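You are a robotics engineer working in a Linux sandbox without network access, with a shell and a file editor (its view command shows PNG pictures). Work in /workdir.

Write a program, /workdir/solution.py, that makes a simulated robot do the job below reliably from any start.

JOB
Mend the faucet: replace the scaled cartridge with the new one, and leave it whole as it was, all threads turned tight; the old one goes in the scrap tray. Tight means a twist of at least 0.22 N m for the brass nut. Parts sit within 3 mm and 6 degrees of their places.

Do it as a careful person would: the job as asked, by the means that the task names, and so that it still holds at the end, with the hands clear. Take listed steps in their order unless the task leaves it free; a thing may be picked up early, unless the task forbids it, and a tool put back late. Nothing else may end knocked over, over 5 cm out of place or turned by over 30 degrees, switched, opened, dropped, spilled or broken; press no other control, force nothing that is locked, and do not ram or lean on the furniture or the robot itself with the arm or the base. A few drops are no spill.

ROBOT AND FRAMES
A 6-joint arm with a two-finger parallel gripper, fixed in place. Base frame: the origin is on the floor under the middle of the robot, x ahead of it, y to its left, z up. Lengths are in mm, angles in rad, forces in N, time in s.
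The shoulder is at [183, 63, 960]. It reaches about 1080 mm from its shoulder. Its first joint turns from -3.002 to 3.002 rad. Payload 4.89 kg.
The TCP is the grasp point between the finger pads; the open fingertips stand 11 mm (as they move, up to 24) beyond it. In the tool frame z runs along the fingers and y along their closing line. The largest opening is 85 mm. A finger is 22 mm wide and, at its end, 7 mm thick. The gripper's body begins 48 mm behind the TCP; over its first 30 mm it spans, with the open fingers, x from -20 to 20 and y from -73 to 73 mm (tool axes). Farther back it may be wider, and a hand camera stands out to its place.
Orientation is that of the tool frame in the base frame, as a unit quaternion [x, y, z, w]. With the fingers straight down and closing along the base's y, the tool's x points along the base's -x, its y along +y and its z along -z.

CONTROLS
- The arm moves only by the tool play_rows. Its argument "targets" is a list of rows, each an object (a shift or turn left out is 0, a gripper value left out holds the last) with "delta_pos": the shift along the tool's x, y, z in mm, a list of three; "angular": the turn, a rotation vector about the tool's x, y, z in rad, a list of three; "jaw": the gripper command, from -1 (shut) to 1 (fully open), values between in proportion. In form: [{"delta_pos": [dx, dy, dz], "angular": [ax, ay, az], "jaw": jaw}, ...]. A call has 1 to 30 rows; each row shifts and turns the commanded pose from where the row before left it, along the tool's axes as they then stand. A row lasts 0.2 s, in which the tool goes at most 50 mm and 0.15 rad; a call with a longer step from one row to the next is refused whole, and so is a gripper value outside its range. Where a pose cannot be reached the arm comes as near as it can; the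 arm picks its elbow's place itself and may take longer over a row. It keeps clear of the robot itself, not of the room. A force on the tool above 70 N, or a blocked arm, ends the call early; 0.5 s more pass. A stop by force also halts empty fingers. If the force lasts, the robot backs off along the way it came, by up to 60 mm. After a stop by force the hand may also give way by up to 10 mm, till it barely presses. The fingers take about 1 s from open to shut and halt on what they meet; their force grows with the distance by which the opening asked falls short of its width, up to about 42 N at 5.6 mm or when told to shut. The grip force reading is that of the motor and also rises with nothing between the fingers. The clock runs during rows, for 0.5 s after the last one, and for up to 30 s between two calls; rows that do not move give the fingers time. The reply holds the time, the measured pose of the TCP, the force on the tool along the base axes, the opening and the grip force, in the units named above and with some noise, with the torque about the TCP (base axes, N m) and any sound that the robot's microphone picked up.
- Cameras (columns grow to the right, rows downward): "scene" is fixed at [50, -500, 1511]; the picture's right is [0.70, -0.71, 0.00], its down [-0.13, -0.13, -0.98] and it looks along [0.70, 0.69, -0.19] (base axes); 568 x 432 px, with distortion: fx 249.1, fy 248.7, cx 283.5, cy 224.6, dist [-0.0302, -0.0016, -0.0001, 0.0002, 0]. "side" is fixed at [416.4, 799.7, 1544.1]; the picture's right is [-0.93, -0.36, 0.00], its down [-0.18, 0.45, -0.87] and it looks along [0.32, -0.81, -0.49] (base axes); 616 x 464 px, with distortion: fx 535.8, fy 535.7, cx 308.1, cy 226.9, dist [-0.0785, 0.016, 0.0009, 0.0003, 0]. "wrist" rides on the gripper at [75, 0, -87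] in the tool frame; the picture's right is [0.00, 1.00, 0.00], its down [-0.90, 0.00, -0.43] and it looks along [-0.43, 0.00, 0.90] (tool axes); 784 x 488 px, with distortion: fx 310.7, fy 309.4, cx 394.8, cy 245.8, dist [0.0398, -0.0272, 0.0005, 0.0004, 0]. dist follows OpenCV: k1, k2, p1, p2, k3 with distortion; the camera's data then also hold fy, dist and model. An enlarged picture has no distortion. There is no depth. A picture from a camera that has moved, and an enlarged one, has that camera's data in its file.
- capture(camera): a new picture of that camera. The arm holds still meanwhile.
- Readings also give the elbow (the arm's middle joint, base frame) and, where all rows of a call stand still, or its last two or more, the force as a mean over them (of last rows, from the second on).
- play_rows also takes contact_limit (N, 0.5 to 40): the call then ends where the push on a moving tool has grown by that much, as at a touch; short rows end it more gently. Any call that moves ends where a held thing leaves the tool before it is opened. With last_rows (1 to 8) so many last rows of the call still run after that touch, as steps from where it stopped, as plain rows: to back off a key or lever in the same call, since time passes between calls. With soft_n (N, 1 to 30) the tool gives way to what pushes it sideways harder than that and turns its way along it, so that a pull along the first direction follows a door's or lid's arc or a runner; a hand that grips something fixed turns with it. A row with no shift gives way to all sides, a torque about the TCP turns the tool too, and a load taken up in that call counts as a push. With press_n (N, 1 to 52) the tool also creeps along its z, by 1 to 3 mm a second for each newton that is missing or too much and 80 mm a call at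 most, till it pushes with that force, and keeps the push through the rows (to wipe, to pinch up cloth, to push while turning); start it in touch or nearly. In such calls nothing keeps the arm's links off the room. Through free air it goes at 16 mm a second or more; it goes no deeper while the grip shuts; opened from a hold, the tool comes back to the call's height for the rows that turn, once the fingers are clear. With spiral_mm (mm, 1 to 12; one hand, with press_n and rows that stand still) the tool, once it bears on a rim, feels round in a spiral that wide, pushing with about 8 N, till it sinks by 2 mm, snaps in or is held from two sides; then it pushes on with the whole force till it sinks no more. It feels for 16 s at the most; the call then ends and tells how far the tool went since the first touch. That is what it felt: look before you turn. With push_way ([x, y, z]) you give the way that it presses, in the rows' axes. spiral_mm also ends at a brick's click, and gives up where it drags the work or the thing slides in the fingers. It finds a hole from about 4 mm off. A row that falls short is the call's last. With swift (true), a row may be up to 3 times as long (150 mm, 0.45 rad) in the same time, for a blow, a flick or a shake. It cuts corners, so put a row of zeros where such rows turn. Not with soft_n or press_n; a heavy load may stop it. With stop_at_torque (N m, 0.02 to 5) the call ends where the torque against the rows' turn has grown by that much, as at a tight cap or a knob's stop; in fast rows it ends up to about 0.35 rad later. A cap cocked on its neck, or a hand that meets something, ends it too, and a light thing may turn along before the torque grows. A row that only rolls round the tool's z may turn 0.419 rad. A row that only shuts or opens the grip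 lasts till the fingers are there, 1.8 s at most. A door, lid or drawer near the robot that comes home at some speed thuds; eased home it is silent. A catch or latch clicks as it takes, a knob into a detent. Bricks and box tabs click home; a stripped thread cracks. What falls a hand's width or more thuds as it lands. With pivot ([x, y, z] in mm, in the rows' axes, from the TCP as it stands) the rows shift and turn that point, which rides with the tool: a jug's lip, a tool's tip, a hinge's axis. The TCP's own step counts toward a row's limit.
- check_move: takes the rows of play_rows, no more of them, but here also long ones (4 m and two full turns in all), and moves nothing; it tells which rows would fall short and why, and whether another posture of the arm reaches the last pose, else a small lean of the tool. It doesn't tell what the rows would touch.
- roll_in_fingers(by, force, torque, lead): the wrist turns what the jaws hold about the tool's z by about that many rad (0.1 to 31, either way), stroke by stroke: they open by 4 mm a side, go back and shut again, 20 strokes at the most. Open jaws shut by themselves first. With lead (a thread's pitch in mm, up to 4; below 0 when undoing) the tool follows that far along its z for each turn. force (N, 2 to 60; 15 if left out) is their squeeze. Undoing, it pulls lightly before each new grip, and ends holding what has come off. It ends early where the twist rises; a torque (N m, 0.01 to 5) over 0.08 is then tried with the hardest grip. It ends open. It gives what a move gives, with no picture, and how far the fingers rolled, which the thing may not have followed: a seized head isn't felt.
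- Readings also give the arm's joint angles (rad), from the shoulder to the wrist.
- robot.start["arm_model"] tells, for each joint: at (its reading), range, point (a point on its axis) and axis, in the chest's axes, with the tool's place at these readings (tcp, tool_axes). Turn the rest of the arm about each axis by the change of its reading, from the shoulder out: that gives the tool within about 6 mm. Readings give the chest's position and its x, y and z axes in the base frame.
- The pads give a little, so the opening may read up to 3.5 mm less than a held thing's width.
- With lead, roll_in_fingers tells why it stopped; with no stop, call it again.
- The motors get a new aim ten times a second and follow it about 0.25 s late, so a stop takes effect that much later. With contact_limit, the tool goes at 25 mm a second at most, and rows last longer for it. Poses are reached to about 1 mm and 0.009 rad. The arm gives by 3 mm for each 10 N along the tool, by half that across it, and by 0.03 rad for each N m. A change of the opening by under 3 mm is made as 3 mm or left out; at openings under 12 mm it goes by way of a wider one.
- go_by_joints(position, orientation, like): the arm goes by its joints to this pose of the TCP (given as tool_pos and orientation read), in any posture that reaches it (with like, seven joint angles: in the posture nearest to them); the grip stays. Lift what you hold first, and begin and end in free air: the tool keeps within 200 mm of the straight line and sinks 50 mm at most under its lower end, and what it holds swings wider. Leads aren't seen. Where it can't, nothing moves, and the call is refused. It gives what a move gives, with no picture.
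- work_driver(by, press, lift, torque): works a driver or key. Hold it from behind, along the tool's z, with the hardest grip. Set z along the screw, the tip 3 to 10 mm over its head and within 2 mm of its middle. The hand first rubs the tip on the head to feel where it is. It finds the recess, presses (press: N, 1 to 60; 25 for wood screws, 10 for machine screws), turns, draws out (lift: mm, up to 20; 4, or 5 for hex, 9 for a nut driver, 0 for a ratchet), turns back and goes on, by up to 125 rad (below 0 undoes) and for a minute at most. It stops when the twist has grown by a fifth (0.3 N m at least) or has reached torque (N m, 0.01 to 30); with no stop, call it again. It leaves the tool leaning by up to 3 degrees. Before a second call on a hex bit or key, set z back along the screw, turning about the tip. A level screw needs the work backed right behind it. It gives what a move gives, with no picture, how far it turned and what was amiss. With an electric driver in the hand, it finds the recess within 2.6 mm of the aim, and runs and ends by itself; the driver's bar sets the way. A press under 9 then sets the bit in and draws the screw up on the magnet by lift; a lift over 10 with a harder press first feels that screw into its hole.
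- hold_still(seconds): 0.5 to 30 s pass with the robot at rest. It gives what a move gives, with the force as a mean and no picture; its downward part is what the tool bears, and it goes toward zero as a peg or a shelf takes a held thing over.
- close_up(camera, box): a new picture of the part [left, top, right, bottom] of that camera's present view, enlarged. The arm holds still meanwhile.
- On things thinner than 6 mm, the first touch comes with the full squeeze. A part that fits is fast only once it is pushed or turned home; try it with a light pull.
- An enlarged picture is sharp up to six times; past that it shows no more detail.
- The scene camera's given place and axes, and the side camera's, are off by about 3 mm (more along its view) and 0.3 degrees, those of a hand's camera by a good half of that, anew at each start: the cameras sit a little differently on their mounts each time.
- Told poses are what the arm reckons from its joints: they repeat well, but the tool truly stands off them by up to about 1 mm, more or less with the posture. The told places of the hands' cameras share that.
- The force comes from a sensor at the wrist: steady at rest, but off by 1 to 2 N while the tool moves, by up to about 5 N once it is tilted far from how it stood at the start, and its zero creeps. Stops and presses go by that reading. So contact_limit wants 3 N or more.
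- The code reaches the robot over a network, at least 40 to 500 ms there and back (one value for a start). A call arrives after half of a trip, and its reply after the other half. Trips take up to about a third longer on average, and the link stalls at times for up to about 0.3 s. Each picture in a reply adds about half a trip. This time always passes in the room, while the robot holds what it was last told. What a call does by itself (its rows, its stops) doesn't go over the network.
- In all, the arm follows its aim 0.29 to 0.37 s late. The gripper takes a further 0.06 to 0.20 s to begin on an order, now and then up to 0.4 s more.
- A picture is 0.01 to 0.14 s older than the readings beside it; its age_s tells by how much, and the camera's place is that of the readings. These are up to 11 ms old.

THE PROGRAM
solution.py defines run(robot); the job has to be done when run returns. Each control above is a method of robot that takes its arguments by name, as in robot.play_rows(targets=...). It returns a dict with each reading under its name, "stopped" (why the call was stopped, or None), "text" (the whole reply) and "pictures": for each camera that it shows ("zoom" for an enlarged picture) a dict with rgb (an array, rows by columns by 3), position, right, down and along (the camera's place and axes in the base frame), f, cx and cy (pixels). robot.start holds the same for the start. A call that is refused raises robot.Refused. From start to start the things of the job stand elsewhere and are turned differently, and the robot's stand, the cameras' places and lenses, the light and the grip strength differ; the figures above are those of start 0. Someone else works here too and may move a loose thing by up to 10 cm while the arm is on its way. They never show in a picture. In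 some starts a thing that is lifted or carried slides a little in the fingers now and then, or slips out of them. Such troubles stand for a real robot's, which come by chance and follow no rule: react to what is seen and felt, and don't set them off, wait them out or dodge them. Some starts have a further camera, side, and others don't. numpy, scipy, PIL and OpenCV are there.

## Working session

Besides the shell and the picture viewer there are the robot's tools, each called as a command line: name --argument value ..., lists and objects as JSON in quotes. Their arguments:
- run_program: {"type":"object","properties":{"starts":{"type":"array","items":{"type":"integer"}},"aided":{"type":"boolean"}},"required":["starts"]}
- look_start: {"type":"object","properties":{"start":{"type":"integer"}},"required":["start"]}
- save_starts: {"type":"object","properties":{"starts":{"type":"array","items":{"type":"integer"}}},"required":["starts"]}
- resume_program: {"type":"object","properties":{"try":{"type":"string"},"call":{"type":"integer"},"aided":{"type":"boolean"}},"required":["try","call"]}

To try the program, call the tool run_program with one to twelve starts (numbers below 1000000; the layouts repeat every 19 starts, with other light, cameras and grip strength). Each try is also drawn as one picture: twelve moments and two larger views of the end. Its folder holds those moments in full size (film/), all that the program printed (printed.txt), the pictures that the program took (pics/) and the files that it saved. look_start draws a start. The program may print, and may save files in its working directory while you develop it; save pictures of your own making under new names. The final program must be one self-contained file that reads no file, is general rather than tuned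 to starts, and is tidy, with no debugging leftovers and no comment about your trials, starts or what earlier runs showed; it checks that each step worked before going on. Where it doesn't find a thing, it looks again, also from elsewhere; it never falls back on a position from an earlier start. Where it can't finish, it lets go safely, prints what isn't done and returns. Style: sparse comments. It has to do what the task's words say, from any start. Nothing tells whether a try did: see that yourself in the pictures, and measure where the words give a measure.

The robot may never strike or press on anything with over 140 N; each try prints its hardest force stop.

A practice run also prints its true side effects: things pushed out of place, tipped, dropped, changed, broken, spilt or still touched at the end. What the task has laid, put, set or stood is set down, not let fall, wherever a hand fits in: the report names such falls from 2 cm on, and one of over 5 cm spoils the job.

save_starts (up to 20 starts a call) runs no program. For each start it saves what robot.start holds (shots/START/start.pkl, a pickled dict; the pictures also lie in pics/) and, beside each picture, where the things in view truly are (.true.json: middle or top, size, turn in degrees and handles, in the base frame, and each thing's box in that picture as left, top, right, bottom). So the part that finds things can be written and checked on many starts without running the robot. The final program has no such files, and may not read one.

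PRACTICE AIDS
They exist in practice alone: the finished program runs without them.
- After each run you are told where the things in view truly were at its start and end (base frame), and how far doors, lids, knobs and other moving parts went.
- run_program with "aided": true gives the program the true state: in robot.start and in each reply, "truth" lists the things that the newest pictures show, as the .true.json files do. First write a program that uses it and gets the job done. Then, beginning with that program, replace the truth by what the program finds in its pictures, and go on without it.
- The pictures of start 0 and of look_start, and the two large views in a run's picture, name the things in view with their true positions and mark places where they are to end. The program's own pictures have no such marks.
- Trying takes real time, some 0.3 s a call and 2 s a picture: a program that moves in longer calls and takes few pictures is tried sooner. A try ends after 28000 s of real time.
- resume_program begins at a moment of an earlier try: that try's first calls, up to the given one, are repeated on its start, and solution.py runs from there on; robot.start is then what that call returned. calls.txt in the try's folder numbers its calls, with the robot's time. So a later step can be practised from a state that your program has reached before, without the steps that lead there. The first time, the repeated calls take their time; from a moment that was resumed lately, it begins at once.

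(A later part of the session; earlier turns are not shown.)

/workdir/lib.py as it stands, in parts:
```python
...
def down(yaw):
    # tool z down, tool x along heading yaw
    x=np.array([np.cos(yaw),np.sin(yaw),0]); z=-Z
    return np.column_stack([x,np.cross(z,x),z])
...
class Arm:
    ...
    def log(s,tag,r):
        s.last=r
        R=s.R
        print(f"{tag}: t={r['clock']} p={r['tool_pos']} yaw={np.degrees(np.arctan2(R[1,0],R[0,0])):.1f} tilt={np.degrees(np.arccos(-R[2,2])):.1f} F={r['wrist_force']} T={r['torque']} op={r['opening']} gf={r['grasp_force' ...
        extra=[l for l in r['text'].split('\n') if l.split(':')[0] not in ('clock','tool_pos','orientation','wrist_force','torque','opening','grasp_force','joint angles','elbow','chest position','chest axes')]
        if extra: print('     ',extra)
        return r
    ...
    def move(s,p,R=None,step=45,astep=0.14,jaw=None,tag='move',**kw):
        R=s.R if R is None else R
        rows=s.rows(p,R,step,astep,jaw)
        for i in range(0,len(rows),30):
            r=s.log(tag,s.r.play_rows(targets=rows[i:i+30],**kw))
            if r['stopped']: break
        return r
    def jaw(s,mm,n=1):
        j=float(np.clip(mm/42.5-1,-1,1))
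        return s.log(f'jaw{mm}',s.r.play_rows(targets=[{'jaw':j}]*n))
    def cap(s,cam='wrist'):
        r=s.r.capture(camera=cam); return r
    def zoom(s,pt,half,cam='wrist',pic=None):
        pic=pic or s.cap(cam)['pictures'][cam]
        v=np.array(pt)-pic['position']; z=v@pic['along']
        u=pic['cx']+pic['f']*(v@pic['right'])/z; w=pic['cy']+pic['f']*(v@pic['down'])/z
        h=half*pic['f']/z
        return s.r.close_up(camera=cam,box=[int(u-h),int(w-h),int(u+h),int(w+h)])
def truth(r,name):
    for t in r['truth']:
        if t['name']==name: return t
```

run_program --starts '[0]' --aided true

```text
start 0: the program crashed; ended at 17 s after 15 calls; force stops 0; side effects: none; picture: runs/002_start0/film.png
truly, at the start (base frame, mm): new cartridge middle [738.0, -242.0, 917.0], turned 56.0 degrees; faucet dome middle [815.0, -70.0, 990.0], turned -90.0 degrees; faucet lever middle [815.0, -37.0, 1034.0], turned -90.0 degrees; scaled cartridge middle [815.0, -70.0, 995.0], turned -90.0 degrees; scrap tray top [800.0, 245.0, 884.0], turned 0.0 degrees
truly, at the end (base frame, mm): new cartridge middle [738.0, -242.0, 917.0], turned 56.0 degrees; faucet dome middle [815.0, -70.0, 990.0], turned -90.0 degrees; faucet lever middle [815.0, -37.0, 1034.0], turned -90.0 degrees; scaled cartridge middle [815.0, -70.0, 995.0], turned -90.0 degrees; scrap tray top [800.0, 245.0, 884.0], turned 0.0 degrees; kitchen faucet middle [815.0, -5.0, 942.0], turned -90.0 degrees; left batten screw middle [984.0, -250.0, 910.0], slid to 22.0 (shut 0.0, open 22.0); toe kick panel middle [1000.0, -20.0, 888.0], turned -90.0 degrees; scrap tray middle [800.0, 245.0, 894.0], turned 0.0 degrees; salvaged batten middle [980.0, -360.0, 899.0], turned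 -92.0 degrees; left cleat screw middle [1086.0, -261.0, 932.0], slid to 0.0 (shut 0.0, open 22.0)
truly, parts that move: left batten screw slides from 0 (shut) to 22 (open) mm: 22 at the start, 22 to 22 on the way, 22 at the end; left cleat screw slides from 0 (shut) to 22 (open) mm: 0 at the start, 0 to 0 on the way, 0 at the end
ame': 'faucet dome', 'centre': [815.0, -70.0, 990.0], 'size': [55.0, 55.0, 32.0], 'yaw': -90.0, 'tilt': 0, 'foot_top_z': [974.0, 1006.0]}, {'name': 'faucet lever', 'centre': [815.0, -37.0, 1034.0], 'size': [108.0, 40.0, 37.0], 'yaw': -90.0, 'tilt': 0, 'foot_top_z': [1015.0, 1052.0]}, {'name': 'scaled cartridge', 'centre': [815.0, -70.0, 995.0], 'size': [35.0, 35.0, 74.0], 'yaw': -90.0, 'tilt': 0, 'foot_top_z': [958.0, 1032.0]}, {'name': 'scrap tray', 'top': [800.0, 245.0, 884.0], 'size': [158.0, 114.0], 'yaw': 0.0}, {'name': 'kitchen faucet', 'centre': [815.0, -5.0, 942.0], 'size': [270.0, 130.0, 124.0], 'yaw': -90.0, 'tilt': 0, 'foot_top_z': [880.0, 1004.0]}, {'name': 'toe kick panel', 'centre': [1000.0, -20.0, 888.0], 'size': [260.0, 110.0, 16.0], 'yaw': -90.0, 'tilt': 0, 'foot_top_z': [880.0, 896.0]}, {'name': 'left batten screw', 'centre': [984.0, -250.0, 910.0], 'moves': 'slides', 'axis': [0.0, 0.0, -1.0], 'now': 22.0, 'shut_open': [0.0, 22.0]}, {'name': 'scrap tray', 'centre': [800.0, 245.0, 894.0], 'size': [170.0, 125.0, 28.0], 'yaw': 0.0, 'tilt': 0, 'foot_top_z': [880.0, 908.0]}, {'name': 'salvaged batten', 'centre': [980.0, -360.0, 899.0], 'size': [300.0, 60.0, 38.0], 'yaw': -92.0, 'tilt': 0, 'foot_top_z': [880.0, 918.0]}, {'name': 'left cleat screw', 'centre': [1086.0, -261.0, 932.0], 'moves': 'slides', 'axis': [0.0, 0.0, -1.0], 'now': 0.0, 'shut_open': [0.0, 22.0]}]
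move: t=15.7 p=[680.1, -102.1, 1029.4] yaw=-147.6 tilt=92.8 F=[-1.0, -1.9, 0.3] T=[0.03, 0.02, 0.3] op=85.1 gf=0.0 j6=-3.056 stop=None
      ['out of reach, approached as far as the arm can: row 1 (row 1: joint 6 at its end (1 is at the shoulder); short by 15.0 mm and 0.122 rad)', "joints allow a turn about the tool's z of: [6.109, 0.0]"]
Traceback (most recent call last):
  File "solution.py", line 20, in run
    a.zoom(N,50)
    ~~~~~~^^^^^^
  File "/workdir/lib.py", line 61, in zoom
    return s.r.close_up(camera=cam,box=[int(u-h),int(w-h),int(u+h),int(w+h)])
           ~~~~~~~~~~~~^^^^^^^^^^^^^^^^^^^^^^^^^^^^^^^^^^^^^^^^^^^^^^^^^^^^^^
Refused: 547 is not a number from 0 to 488
```

```bash
cd /workdir; ls runs/002_start0 runs/002_start0/pics; cat runs/002_start0/calls.txt; cut -c1-420 runs/002_start0/printed.txt
```

```text
runs/002_start0:
calls.txt
film
film.png
pics
printed.txt
solution.py

runs/002_start0/pics:
000_scene.json
000_scene.png
000_side.json
000_side.png
000_wrist.json
000_wrist.png
001_zoom.json
001_zoom.png
002_zoom.json
002_zoom.png
006_wrist.json
006_wrist.png
007_zoom.json
007_zoom.png
009_wrist.json
009_wrist.png
010_zoom.json
010_zoom.png
012_wrist.json
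012_wrist.png
013_zoom.json
013_zoom.png
016_wrist.json
016_wrist.png
1 0.2 s close_up
2 0.6 s close_up
3 3.3 s play_rows
4 9.0 s play_rows
5 9.3 s capture
6 9.8 s close_up
7 11.5 s play_rows
8 11.8 s capture
9 12.2 s close_up
10 13.6 s play_rows
11 13.9 s capture
12 14.3 s close_up
13 15.7 s play_rows
14 16.0 s capture
[{'name': 'new cartridge', 'centre': [738.0, -242.0, 917.0], 'size': [35.0, 35.0, 74.0], 'yaw': 56.0, 'tilt': 0, 'foot_top_z': [880.0, 954.0]}, {'name': 'faucet dome', 'centre': [815.0, -70.0, 990.0], 'size': [55.0, 55.0, 32.0], 'yaw': -90.0, 'tilt': 0, 'foot_top_z': [974.0, 1006.0]}, {'name': 'faucet lever', 'centre': [815.0, -37.0, 1034.0], 'size': [108.0, 40.0, 37.0], 'yaw': -90.0, 'tilt': 0, 'foot_top_z': [1015.0
{'position': array([  50., -500., 1511.]), 'right': array([ 0.7005, -0.7137,  0.    ]), 'down': array([-0.1332, -0.1308, -0.9824]), 'along': array([ 0.7011,  0.6882, -0.1867]), 'f': 1239.5, 'cx': 1390.5, 'cy': 761.0, 'age_s': 0.045, 'rgb': (434, 568, 3)}
dict_keys(['stopped', 'text', '4.98 times; it has an f, cx and cy of its own', 'truth', 'pictures']) 4.98 times; it has an f, cx and cy of its own
move: t=3.3 p=[600.1, -99.4, 1249.5] yaw=180.0 tilt=0.1 F=[0.1, -0.1, -0.3] T=[-0.01, 0.01, 0.0] op=85.1 gf=0.0 j6=-0.428 stop=None
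      ["joints allow a turn about the tool's z of: [3.491, -2.618]"]
move: t=9.0 p=[664.2, -71.1, 1018.3] yaw=-173.0 tilt=95.8 F=[-0.6, -1.5, 0.8] T=[0.02, 0.1, 0.31] op=85.1 gf=0.1 j6=-3.065 stop=None
      ["joints allow a turn about the tool's z of: [6.109, 0.0]"]
dict_keys([])
[{'name': 'new cartridge', 'centre': [738.0, -242.0, 917.0], 'size': [35.0, 35.0, 74.0], 'yaw': 56.0, 'tilt': 0, 'foot_top_z': [880.0, 954.0]}, {'name': 'faucet dome', 'centre': [815.0, -70.0, 990.0], 'size': [55.0, 55.0, 32.0], 'yaw': -90.0, 'tilt': 0, 'foot_top_z': [974.0, 1006.0]}, {'name': 'faucet lever', 'centre': [815.0, -37.0, 1034.0], 'size': [108.0, 40.0, 37.0], 'yaw': -90.0, 'tilt': 0, 'foot_top_z': [1015.0
move: t=11.5 p=[679.0, -99.6, 1028.3] yaw=-163.3 tilt=93.3 F=[-0.9, -1.6, -0.1] T=[0.01, 0.0, 0.27] op=85.1 gf=0.1 j6=-3.058 stop=None
      ['out of reach, approached as far as the arm can: row 3 (row 3: joint 6 at its end (1 is at the shoulder); short by 17.0 mm and 0.14 rad)', "joints allow a turn about the tool's z of: [6.109, 0.0]"]
dict_keys([])
[{'name': 'new cartridge', 'centre': [738.0, -242.0, 917.0], 'size': [35.0, 35.0, 74.0], 'yaw': 56.0, 'tilt': 0, 'foot_top_z': [880.0, 954.0]}, {'name': 'faucet dome', 'centre': [815.0, -70.0, 990.0], 'size': [55.0, 55.0, 32.0], 'yaw': -90.0, 'tilt': 0, 'foot_top_z': [974.0, 1006.0]}, {'name': 'faucet lever', 'centre': [815.0, -37.0, 1034.0], 'size': [108.0, 40.0, 37.0], 'yaw': -90.0, 'tilt': 0, 'foot_top_z': [1015.0
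move: t=13.6 p=[679.3, -99.5, 1029.5] yaw=-163.3 tilt=93.3 F=[-1.0, -1.6, 0.4] T=[0.01, 0.07, 0.27] op=85.1 gf=0.0 j6=-3.058 stop=None
      ['out of reach, approached as far as the arm can: row 1 (row 1: joint 6 at its end (1 is at the shoulder); short by 17.0 mm and 0.122 rad)', "joints allow a turn about the tool's z of: [6.109, 0.0]"]
dict_keys([])
[{'name': 'new cartridge', 'centre': [738.0, -242.0, 917.0], 'size': [35.0, 35.0, 74.0], 'yaw': 56.0, 'tilt': 0, 'foot_top_z': [880.0, 954.0]}, {'name': 'faucet dome', 'centre': [815.0, -70.0, 990.0], 'size': [55.0, 55.0, 32.0], 'yaw': -90.0, 'tilt': 0, 'foot_top_z': [974.0, 1006.0]}, {'name': 'faucet lever', 'centre': [815.0, -37.0, 1034.0], 'size': [108.0, 40.0, 37.0], 'yaw': -90.0, 'tilt': 0, 'foot_top_z': [1015.0
move: t=15.7 p=[680.1, -102.1, 1029.4] yaw=-147.6 tilt=92.8 F=[-1.0, -1.9, 0.3] T=[0.03, 0.02, 0.3] op=85.1 gf=0.0 j6=-3.056 stop=None
      ['out of reach, approached as far as the arm can: row 1 (row 1: joint 6 at its end (1 is at the shoulder); short by 15.0 mm and 0.122 rad)', "joints allow a turn about the tool's z of: [6.109, 0.0]"]
Traceback (most recent call last):
  File "solution.py", line 20, in run
    a.zoom(N,50)
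    ~~~~~~^^^^^^
  File "/workdir/lib.py", line 61, in zoom
    return s.r.close_up(camera=cam,box=[int(u-h),int(w-h),int(u+h),int(w+h)])
           ~~~~~~~~~~~~^^^^^^^^^^^^^^^^^^^^^^^^^^^^^^^^^^^^^^^^^^^^^^^^^^^^^^
Refused: 547 is not a number from 0 to 488
```

View /workdir/runs/002_start0/film.png

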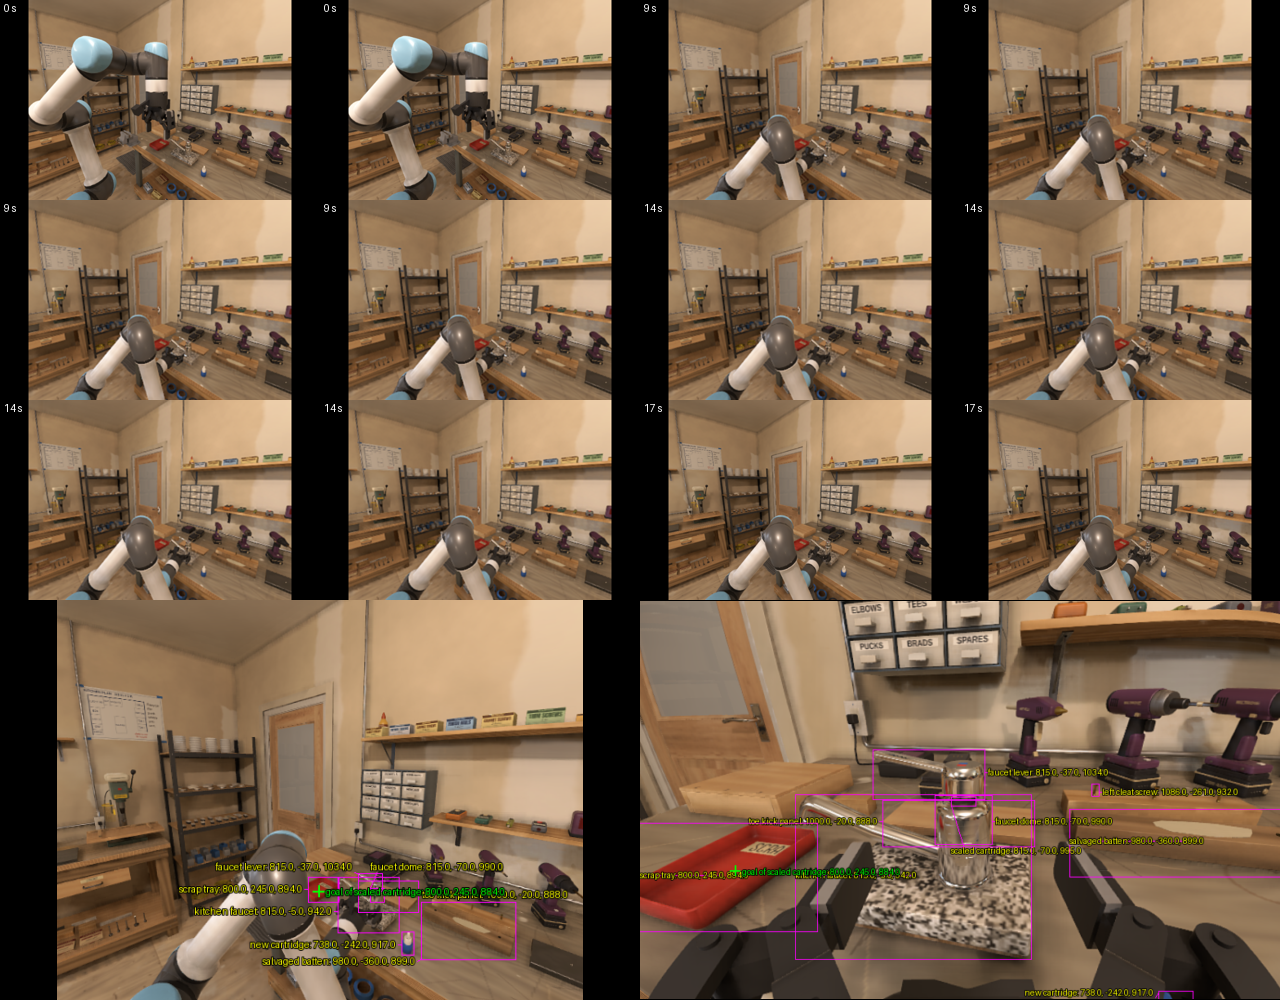

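View /workdir/runs/002_start0/pics/007_zoom.png

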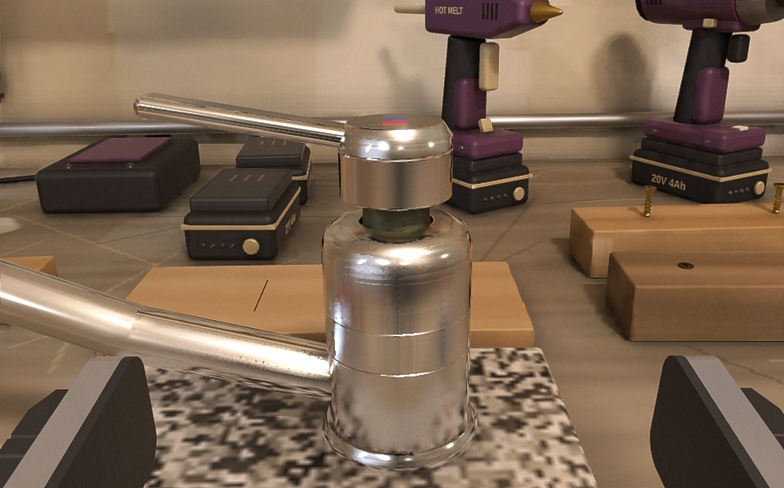

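View /workdir/runs/002_start0/pics/002_zoom.png

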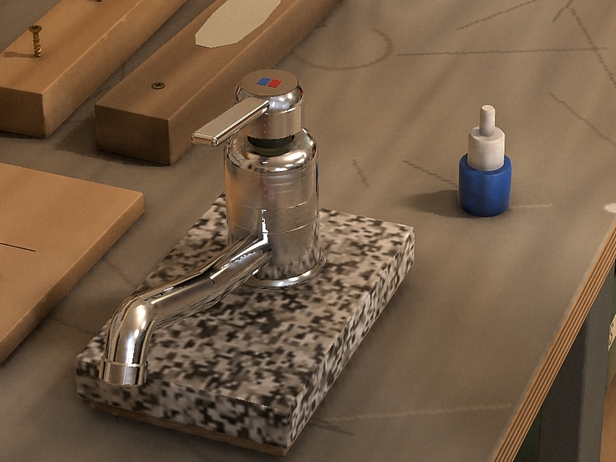

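View /workdir/runs/002_start0/pics/001_zoom.png

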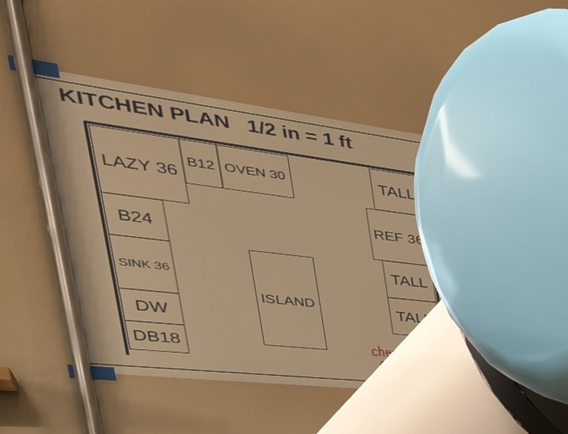

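```bash
cd /workdir; cat > solution.py <<'EOF'
import sys; sys.path.insert(0,'/workdir')
from lib import *
def run(robot):
    a=Arm(robot)
    F=np.array([815,-70,0.]); N=np.array([738,-242,0.])
    a.move([700,-242,1150],down(np.pi))
    for yaw in [180,270,90]:
        a.move(N+[0,0,985],down(np.radians(yaw)))
        a.zoom(N+[0,0,920],40)
    R=down(np.pi)@Rot.from_rotvec([0,-0.0,0]).as_matrix()
    a.move(N+[0,0,1150],down(np.radians(180)))
    a.move(F+[0,0,1150],down(np.radians(270)))
    a.move(F+[0,0,1085],down(np.radians(270)))
    a.zoom(F+[0,0,1030],50)
    a.move(F+[0,0,1030],down(np.radians(270)),step=15,contact_limit=10)
    a.jaw(0)
    a.zoom(F+[0,0,1030],50)
    for i in range(6):
        a.move(a.p+[0,0,4],step=2,tag='pull')
    r=a.move(a.p+[0,0,40],step=10)
    r=a.cap(); print(r['truth'])
    robot.close_up(camera='side',box=[240,170,340,270])
EOF
```

```text
(no output)
```

run_program --starts '[0]' --aided true

```text
start 0: the program ran to its end; ended at 44 s after 28 calls; force stops 0; side effects: faucet lever is still touched; picture: runs/003_start0/film.png
truly, at the start (base frame, mm): new cartridge middle [738.0, -242.0, 917.0], turned 56.0 degrees; faucet dome middle [815.0, -70.0, 990.0], turned -90.0 degrees; faucet lever middle [815.0, -37.0, 1034.0], turned -90.0 degrees; scaled cartridge middle [815.0, -70.0, 995.0], turned -90.0 degrees; scrap tray top [800.0, 245.0, 884.0], turned 0.0 degrees
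truly, at the end (base frame, mm): new cartridge middle [738.0, -242.0, 917.0], turned 56.0 degrees; faucet dome middle [815.0, -70.0, 990.0], turned -90.0 degrees; brass nut middle [815.0, -70.0, 987.0], turned -90.0 degrees; faucet lever middle [815.0, -36.0, 1098.0], turned -90.0 degrees; scaled cartridge middle [815.0, -70.0, 995.0], turned -90.0 degrees; scrap tray top [800.0, 245.0, 884.0], turned 0.0 degrees; kitchen faucet middle [815.0, -5.0, 942.0], turned -90.0 degrees; toe kick panel middle [1000.0, -20.0, 888.0], turned -90.0 degrees; left batten screw middle [984.0, -250.0, 910.0], slid to 22.0 (shut 0.0, open 22.0); charged battery gauge button middle [1097.0, 45.0, 895.0], slid to -0.0 (shut 0.0, open 2.0); scrap tray middle [800.0, 245.0, 894.0], turned 0.0 degrees; glue block middle [1010.0, 200.0, 897.0], turned -85.0 degrees; salvaged batten middle [980.0, -360.0, 899.0], turned -92.0 degrees; charged battery middle [1158.0, 60.0, 906.0], turned 177.0 degrees; middle cleat screw middle [1090.0, -360.0, 932.0], slid to 0.0 (shut 0.0, open 22.0); hanging cleat middle [1090.0, -360.0, 899.0], turned -88.0 degrees
truly, parts that move: left batten screw slides from 0 (shut) to 22 (open) mm: 22 at the start, 22 to 22 on the way, 22 at the end; middle cleat screw slides from 0 (shut) to 22 (open) mm: 0 at the start, 0 to 0 on the way, 0 at the end; right cleat screw slides from 0 (shut) to 22 (open) mm: 0 at the start, 0 to 0 on the way, 0 at the end; charged battery gauge button slides from 0 (shut) to 2 (open) mm: -0 at the start, -0 to -0 on the way, -0 at the end; glue gun trigger slides from 0 (shut) to 12 (open) mm: -0 at the start, -0 to -0 on the way, -0 at the end
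None
      ["joints allow a turn about the tool's z of: [4.887, -1.222]"]
pull: t=40.8 p=[815.1, -70.1, 1053.9] yaw=-90.0 tilt=0.1 F=[0.5, 0.2, -1.4] T=[-0.03, 0.08, -0.01] op=39.6 gf=40.9 j6=-1.841 stop=None
      ["joints allow a turn about the tool's z of: [4.887, -1.222]"]
move: t=42.5 p=[814.8, -69.8, 1093.6] yaw=-90.0 tilt=0.1 F=[0.8, 0.3, -1.0] T=[-0.04, 0.11, 0.02] op=39.6 gf=40.8 j6=-1.841 stop=None
      ["joints allow a turn about the tool's z of: [4.887, -1.222]"]
[{'name': 'new cartridge', 'centre': [738.0, -242.0, 917.0], 'size': [35.0, 35.0, 74.0], 'yaw': 56.0, 'tilt': 0, 'foot_top_z': [880.0, 954.0]}, {'name': 'faucet dome', 'centre': [815.0, -70.0, 990.0], 'size': [55.0, 55.0, 32.0], 'yaw': -90.0, 'tilt': 0, 'foot_top_z': [974.0, 1006.0]}, {'name': 'brass nut', 'centre': [815.0, -70.0, 987.0], 'size': [48.0, 48.0, 23.0], 'yaw': -90.0, 'tilt': 0, 'foot_top_z': [976.0, 999.0]}, {'name': 'faucet lever', 'centre': [815.0, -36.0, 1097.0], 'size': [108.0, 40.0, 37.0], 'yaw': -90.0, 'tilt': 0, 'foot_top_z': [1079.0, 1116.0]}, {'name': 'scaled cartridge', 'centre': [815.0, -70.0, 995.0], 'size': [35.0, 35.0, 74.0], 'yaw': -90.0, 'tilt': 0, 'foot_top_z': [958.0, 1032.0]}, {'name': 'scrap tray', 'top': [800.0, 245.0, 884.0], 'size': [158.0, 114.0], 'yaw': 0.0}, {'name': 'kitchen faucet', 'centre': [815.0, -5.0, 942.0], 'size': [270.0, 130.0, 124.0], 'yaw': -90.0, 'tilt': 0, 'foot_top_z': [880.0, 1004.0]}, {'name': 'toe kick panel', 'centre': [1000.0, -20.0, 888.0], 'size': [260.0, 110.0, 16.0], 'yaw': -90.0, 'tilt': 0, 'foot_top_z': [880.0, 896.0]}, {'name': 'charged battery gauge button', 'centre': [1097.0, 45.0, 895.0], 'handles': [[1095.0, 45.0, 895.0]], 'moves': 'slides', 'axis': [1.0, -0.05, 0.0], 'now': -0.0, 'shut_open': [0.0, 2.0]}, {'name': 'scrap tray',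 'centre': [800.0, 245.0, 894.0], 'size': [170.0, 125.0, 28.0], 'yaw': 0.0, 'tilt': 0, 'foot_top_z': [880.0, 908.0]}, {'name': 'glue block', 'centre': [1010.0, 200.0, 897.0], 'size': [70.0, 35.0, 35.0], 'yaw': -85.0, 'tilt': 0, 'foot_top_z': [880.0, 915.0]}, {'name': 'salvaged batten', 'centre': [980.0, -360.0, 899.0], 'size': [300.0, 60.0, 38.0], 'yaw': -92.0, 'tilt': 0, 'foot_top_z': [880.0, 918.0]}, {'name': 'charged battery', 'centre': [1158.0, 60.0, 906.0], 'size': [115.0, 74.0, 52.0], 'yaw': 177.0, 'tilt': 180, 'foot_top_z': [880.0, 932.0]}, {'name': 'hanging cleat', 'centre': [1090.0, -360.0, 899.0], 'size': [300.0, 60.0, 38.0], 'yaw': -88.0, 'tilt': 0, 'foot_top_z': [880.0, 918.0]}]
```

```bash
cd /workdir; cat > mont.py <<'EOF'
import sys,cv2,numpy as np,glob
# mont.py out cols width files...
out,cols,w=sys.argv[1],int(sys.argv[2]),int(sys.argv[3]); fs=sys.argv[4:]
ims=[]
for f in fs:
    im=cv2.imread(f); h=int(w*0.63); s=min(w/im.shape[1],h/im.shape[0])
    im=cv2.resize(im,None,fx=s,fy=s,interpolation=cv2.INTER_AREA if s<1 else cv2.INTER_CUBIC)
    c=np.zeros((h,w,3),np.uint8); c[:min(h,im.shape[0]),:min(w,im.shape[1])]=im[:h,:w]
    lab='/'.join(f.split('/')[-3::2]) if f.count('/')>=2 else f
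    cv2.putText(c,lab,(4,14),0,0.45,(0,255,255),1); ims.append(c)
while len(ims)%cols: ims.append(ims[0]*0)
cv2.imwrite(out,np.vstack([np.hstack(ims[i:i+cols]) for i in range(0,len(ims),cols)]))
EOF
grep -v "joints allow" runs/003_start0/printed.txt | cut -c1-200; python3 mont.py my/m.png 2 784 runs/003_start0/pics/*zoom.png
```

```text
move: t=3.0 p=[700.7, -241.5, 1149.9] yaw=180.0 tilt=0.1 F=[-0.3, 0.4, 0.1] T=[-0.08, -0.04, 0.01] op=85.1 gf=0.0 j6=-0.557 stop=None
move: t=4.7 p=[737.4, -242.5, 985.0] yaw=180.0 tilt=0.1 F=[0.4, 0.5, 0.0] T=[-0.08, 0.06, 0.05] op=85.1 gf=0.2 j6=-0.531 stop=None
move: t=9.1 p=[738.0, -241.9, 985.4] yaw=-90.2 tilt=0.4 F=[0.2, -0.2, 0.3] T=[0.01, 0.03, 0.0] op=85.1 gf=0.0 j6=-2.1 stop=None
move: t=15.5 p=[738.2, -241.8, 985.2] yaw=90.0 tilt=0.2 F=[0.2, 0.1, -0.1] T=[-0.02, 0.03, 0.01] op=85.1 gf=0.0 j6=1.042 stop=None
move: t=19.8 p=[737.3, -242.4, 1150.0] yaw=180.0 tilt=0.3 F=[0.3, 0.1, 0.1] T=[-0.01, 0.04, 0.0] op=85.1 gf=0.1 j6=-0.532 stop=None
move: t=23.2 p=[815.4, -69.4, 1150.2] yaw=-89.8 tilt=0.2 F=[0.2, 0.0, 0.3] T=[-0.02, 0.01, 0.02] op=85.1 gf=0.0 j6=-1.841 stop=None
move: t=24.5 p=[814.3, -69.5, 1085.7] yaw=-90.0 tilt=0.1 F=[0.8, 0.3, -0.2] T=[-0.05, 0.13, 0.02] op=85.1 gf=0.0 j6=-1.841 stop=None
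move: t=28.7 p=[815.4, -70.4, 1029.7] yaw=-90.0 tilt=0.1 F=[1.0, 0.3, -0.2] T=[-0.04, 0.14, 0.02] op=85.1 gf=0.1 j6=-1.841 stop=None
jaw0: t=31.5 p=[815.1, -70.4, 1030.0] yaw=-90.0 tilt=0.1 F=[1.0, 0.0, 0.1] T=[-0.03, 0.15, 0.03] op=39.6 gf=40.6 j6=-1.841 stop=None
pull: t=33.8 p=[815.1, -70.4, 1030.0] yaw=-90.0 tilt=0.1 F=[0.4, -0.1, -7.4] T=[-0.03, 0.09, 0.04] op=39.6 gf=40.8 j6=-1.841 stop=None
/workdir/lib.py:29: RuntimeWarning: invalid value encountered in arccos
  print(f"{tag}: t={r['clock']} p={r['tool_pos']} yaw={np.degrees(np.arctan2(R[1,0],R[0,0])):.1f} tilt={np.degrees(np.arccos(-R[2,2])):.1f} F={r['wrist_force']} T={r['torque']} op={r['opening']} gf={r
pull: t=35.2 p=[815.3, -70.6, 1033.9] yaw=-90.0 tilt=nan F=[-2.1, 0.2, -10.8] T=[-0.03, 0.05, 0.0] op=39.6 gf=40.5 j6=-1.841 stop=None
pull: t=36.5 p=[815.6, -70.5, 1037.0] yaw=-90.0 tilt=0.1 F=[-1.0, 0.2, -13.3] T=[-0.02, 0.02, 0.0] op=39.6 gf=40.9 j6=-1.841 stop=None
pull: t=38.0 p=[815.8, -70.3, 1045.8] yaw=-90.0 tilt=nan F=[0.1, 0.1, -0.5] T=[-0.04, 0.02, -0.01] op=39.6 gf=40.6 j6=-1.841 stop=None
pull: t=39.4 p=[815.8, -70.6, 1049.2] yaw=-90.0 tilt=0.1 F=[0.0, -0.1, -0.9] T=[-0.02, 0.0, 0.0] op=39.6 gf=40.7 j6=-1.841 stop=None
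pull: t=40.8 p=[815.1, -70.1, 1053.9] yaw=-90.0 tilt=0.1 F=[0.5, 0.2, -1.4] T=[-0.03, 0.08, -0.01] op=39.6 gf=40.9 j6=-1.841 stop=None
move: t=42.5 p=[814.8, -69.8, 1093.6] yaw=-90.0 tilt=0.1 F=[0.8, 0.3, -1.0] T=[-0.04, 0.11, 0.02] op=39.6 gf=40.8 j6=-1.841 stop=None
[{'name': 'new cartridge', 'centre': [738.0, -242.0, 917.0], 'size': [35.0, 35.0, 74.0], 'yaw': 56.0, 'tilt': 0, 'foot_top_z': [880.0, 954.0]}, {'name': 'faucet dome', 'centre': [815.0, -70.0, 990.0],
```

View /workdir/my/m.png

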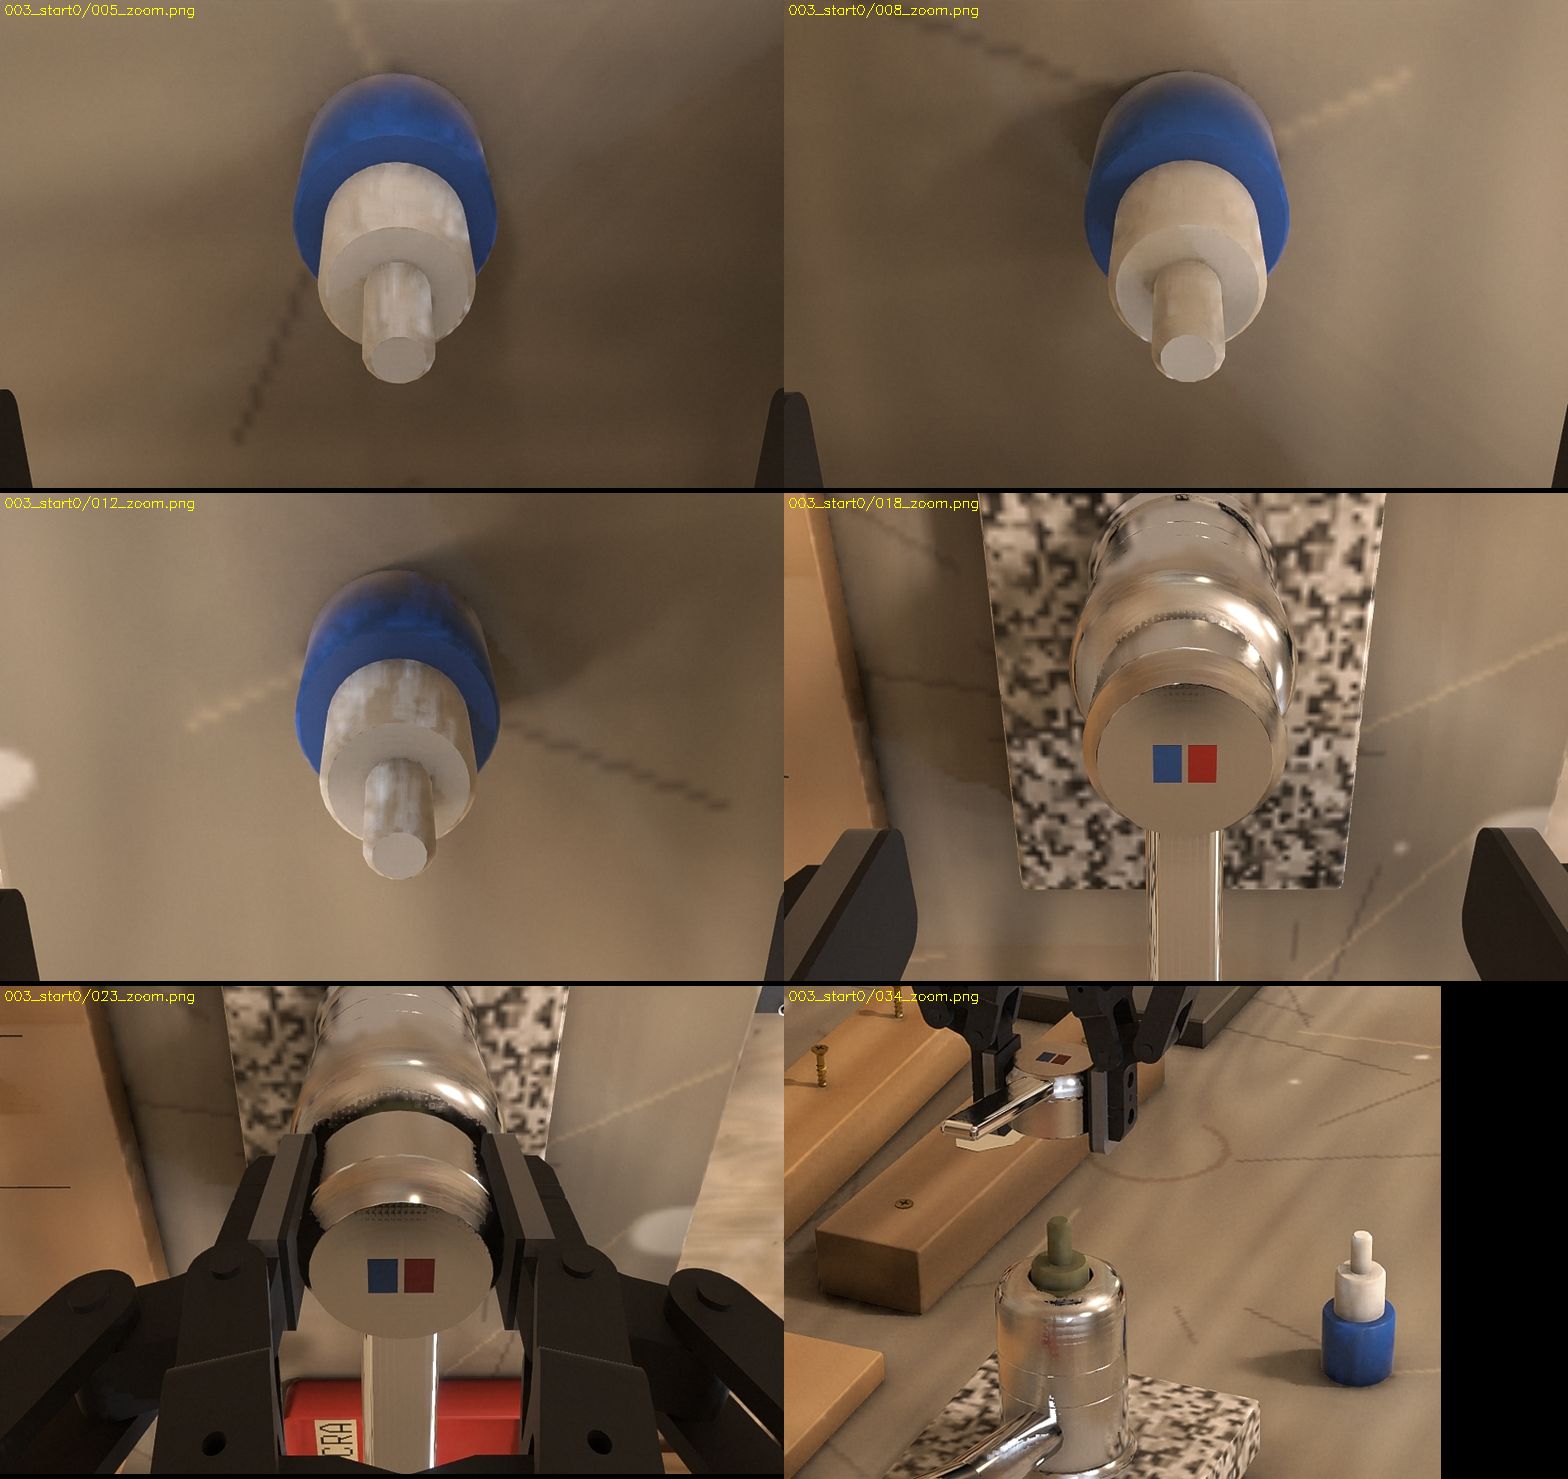

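```bash
cd /workdir; sed -i "s/np.arccos(-R\[2,2\])/np.arccos(np.clip(-R[2,2],-1,1))/; s/'chest position','chest axes')/'chest position','chest axes','joints allow a turn about the tool\\\\'s z of')/" lib.py; grep -n "extra=" lib.py; cat > solution.py <<'EOF'
import sys; sys.path.insert(0,'/workdir')
from lib import *
def run(robot):
    a=Arm(robot)
    F=np.array([815,-70,0.]); N=np.array([738,-242,0.])
    a.move([800,-350,1150],down(np.pi))
    for i in range(3): a.log('still',robot.play_rows(targets=[{}]*3))
    a.log('hold',robot.hold_still(seconds=2))
    for d in [0.5,0.5,0.5,-0.5,-0.5,-0.5,0.2,0.2,0.2,0.2]:
        a.log(f'd{d}',robot.play_rows(targets=[{'delta_pos':[d,0,0]}]))
    for op in [85,55,48,40,35,25,10]:
        a.move([800,-350,915],down(np.pi))
        a.jaw(op)
        a.move([800,-350,880],step=2,contact_limit=4,tag='touch')
        a.log('still',robot.play_rows(targets=[{}]*3))
    a.move([800,-350,1150],down(np.pi),jaw=1)
    a.move(F+[0,0,1150],down(np.radians(270)))
    a.move(F+[0,0,1040],down(np.radians(270)),step=25)
    a.jaw(0)
    a.move(a.p+[0,0,24],step=3,tag='pull')
    a.move(a.p+[0,0,40],step=10)
    a.log('hold',robot.hold_still(seconds=1))
    a.move([820,-400,1100],down(np.radians(270)))
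    a.move([820,-400,915],down(np.radians(270)),step=25)
    a.move([820,-400,890],step=2,contact_limit=4,tag='touch')
    a.jaw(70)
    a.move(a.p+[0,0,60],step=25)
    r=a.zoom([820,-400,900],60); print(truth(r,'faucet lever'))
    a.move([820,-400,1100],down(np.radians(180)),jaw=1)
    a.move(F+[0,0,1100],down(np.radians(180)))
    a.move(F+[0,0,1060],down(np.radians(180)))
    a.zoom(F+[0,0,1000],45)
    a.move(F+[0,0,1000],down(np.radians(180)),step=20)
EOF
```

```text
30:        extra=[l for l in r['text'].split('\n') if l.split(':')[0] not in ('clock','tool_pos','orientation','wrist_force','torque','opening','grasp_force','joint angles','elbow','chest position','chest axes','joints allow a turn about the tool\'s z of')]
```

run_program --starts '[0]' --aided true

```text
start 0: the program ran to its end; ended at 110 s after 63 calls; force stops 0; side effects: none; picture: runs/004_start0/film.png
truly, at the start (base frame, mm): new cartridge middle [738.0, -242.0, 917.0], turned 56.0 degrees; faucet dome middle [815.0, -70.0, 990.0], turned -90.0 degrees; faucet lever middle [815.0, -37.0, 1034.0], turned -90.0 degrees; scaled cartridge middle [815.0, -70.0, 995.0], turned -90.0 degrees; scrap tray top [800.0, 245.0, 884.0], turned 0.0 degrees
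truly, at the end (base frame, mm): new cartridge middle [738.0, -242.0, 917.0], turned 56.0 degrees; faucet dome middle [815.0, -70.0, 990.0], turned -90.0 degrees; brass nut middle [815.0, -70.0, 987.0], turned -90.0 degrees; faucet lever middle [820.0, -365.0, 898.0], turned -90.0 degrees; scaled cartridge middle [815.0, -70.0, 995.0], turned -90.0 degrees; scrap tray top [800.0, 245.0, 884.0], turned 0.0 degrees; kitchen faucet middle [815.0, -5.0, 942.0], turned -90.0 degrees; toe kick panel middle [1000.0, -20.0, 888.0], turned -90.0 degrees; charged battery gauge button middle [1097.0, 45.0, 895.0], slid to -0.0 (shut 0.0, open 2.0); scrap tray middle [800.0, 245.0, 894.0], turned 0.0 degrees; glue block middle [1010.0, 200.0, 897.0], turned -85.0 degrees; salvaged batten middle [980.0, -360.0, 899.0], turned -92.0 degrees; charged battery middle [1158.0, 60.0, 906.0], turned 177.0 degrees; hanging cleat middle [1090.0, -360.0, 899.0], turned -88.0 degrees; right batten screw middle [976.0, -470.0, 910.0], slid to 22.0 (shut 0.0, open 22.0); glue gun trigger middle [1251.0, -159.0, 1015.0], slid to -0.0 (shut 0.0, open 12.0)
truly, parts that move: impact driver chuck turns from 0 (shut) to 360 (open) degrees: 0 at the start, 0 to 0 on the way, 0 at the end; charged battery gauge button slides from 0 (shut) to 2 (open) mm: -0 at the start, -0 to -0 on the way, -0 at the end; glue gun trigger slides from 0 (shut) to 12 (open) mm: -0 at the start, -0 to -0 on the way, -0 at the end; impact driver trigger slides from 0 (shut) to 7 (open) mm: -0 at the start, -0 to -0 on the way, -0 at the end; right batten screw slides from 0 (shut) to 22 (open) mm: 22 at the start, 22 to 22 on the way, 22 at the end; middle cleat screw slides from 0 (shut) to 22 (open) mm: 0 at the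 start, 0 to 0 on the way, 0 at the end; left cleat screw slides from 0 (shut) to 22 (open) mm: 0 at the start, 0 to 0 on the way, 0 at the end
top=None
      ['mean force: [-0.07, 0.28, 0.21]']
pull: t=85.1 p=[815.3, -70.1, 1063.2] yaw=-90.2 tilt=0.5 F=[0.4, 0.9, -0.9] T=[-0.15, 0.07, 0.01] op=39.9 gf=40.4 j6=-1.838 stop=None
      ['heard: pop']
move: t=86.9 p=[815.1, -70.2, 1103.4] yaw=-90.2 tilt=0.5 F=[0.3, -0.3, -0.5] T=[0.01, 0.04, -0.01] op=39.9 gf=40.1 j6=-1.838 stop=None
hold: t=88.7 p=[815.0, -70.2, 1103.5] yaw=-90.2 tilt=0.5 F=[0.4, 0.0, -0.5] T=[-0.03, 0.06, 0.0] op=39.9 gf=40.5 j6=-1.838 stop=None
      ['mean force: [0.31, -0.12, -0.62]']
move: t=91.1 p=[818.9, -348.1, 1098.7] yaw=-90.0 tilt=0.2 F=[0.8, 0.3, -1.0] T=[-0.04, 0.14, 0.02] op=39.9 gf=40.4 j6=-2.162 stop=None
      ['out of reach, approached as far as the arm can: row 7 (row 7: joint 3 at its end (1 is at the shoulder); short by 11.0 mm and 0.0 rad)']
move: t=93.6 p=[820.6, -400.4, 915.3] yaw=-90.0 tilt=0.3 F=[0.3, 0.3, -0.9] T=[-0.04, 0.05, 0.01] op=39.9 gf=40.1 j6=-2.211 stop=None
touch: t=96.2 p=[820.3, -399.5, 904.4] yaw=-90.0 tilt=0.3 F=[1.0, -0.2, 0.3] T=[-0.03, 0.11, 0.03] op=39.9 gf=40.5 j6=-2.211 stop=stopped in row 9: the force on the tool changed by as much as was asked; the commanded pose now lies on the row's line, as far along as the tool got
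      ["stopped in row 9: the force on the tool changed by as much as was asked; the commanded pose now lies on the row's line, as far along as the tool got"]
jaw70: t=98.0 p=[820.3, -399.5, 904.4] yaw=-90.0 tilt=0.3 F=[0.7, 0.1, 0.1] T=[-0.02, 0.12, 0.02] op=70.0 gf=0.1 j6=-2.211 stop=None
      ['mean force: [0.67, 0.09, -0.1]']
move: t=99.5 p=[820.5, -399.6, 964.5] yaw=-90.0 tilt=0.3 F=[0.2, 0.3, -0.4] T=[-0.04, 0.04, -0.01] op=70.0 gf=0.1 j6=-2.211 stop=None
{'name': 'faucet lever', 'centre': [820.0, -365.0, 898.0], 'size': [108.0, 40.0, 37.0], 'yaw': -90.0, 'tilt': 0, 'foot_top_z': [880.0, 917.0]}
move: t=103.2 p=[818.7, -399.8, 1054.0] yaw=-149.9 tilt=0.6 F=[0.4, 0.3, 0.1] T=[-0.06, 0.06, 0.01] op=85.1 gf=0.1 j6=-1.168 stop=None
      ['out of reach, approached as far as the arm can: row 9 (row 9: joint 3 at its end (1 is at the shoulder); short by 12.0 mm and 0.14 rad)']
move: t=105.8 p=[814.2, -69.9, 1100.7] yaw=179.9 tilt=0.1 F=[0.2, 0.2, 0.5] T=[-0.02, 0.01, 0.01] op=85.1 gf=0.0 j6=-0.269 stop=None
move: t=107.0 p=[815.0, -69.7, 1060.0] yaw=180.0 tilt=0.1 F=[0.3, 0.2, 0.1] T=[-0.03, 0.06, 0.04] op=85.1 gf=0.0 j6=-0.269 stop=None
move: t=109.7 p=[815.3, -69.8, 1000.4] yaw=180.0 tilt=0.0 F=[0.0, 0.1, 0.3] T=[-0.01, 0.01, 0.02] op=85.1 gf=0.0 j6=-0.269 stop=None
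```

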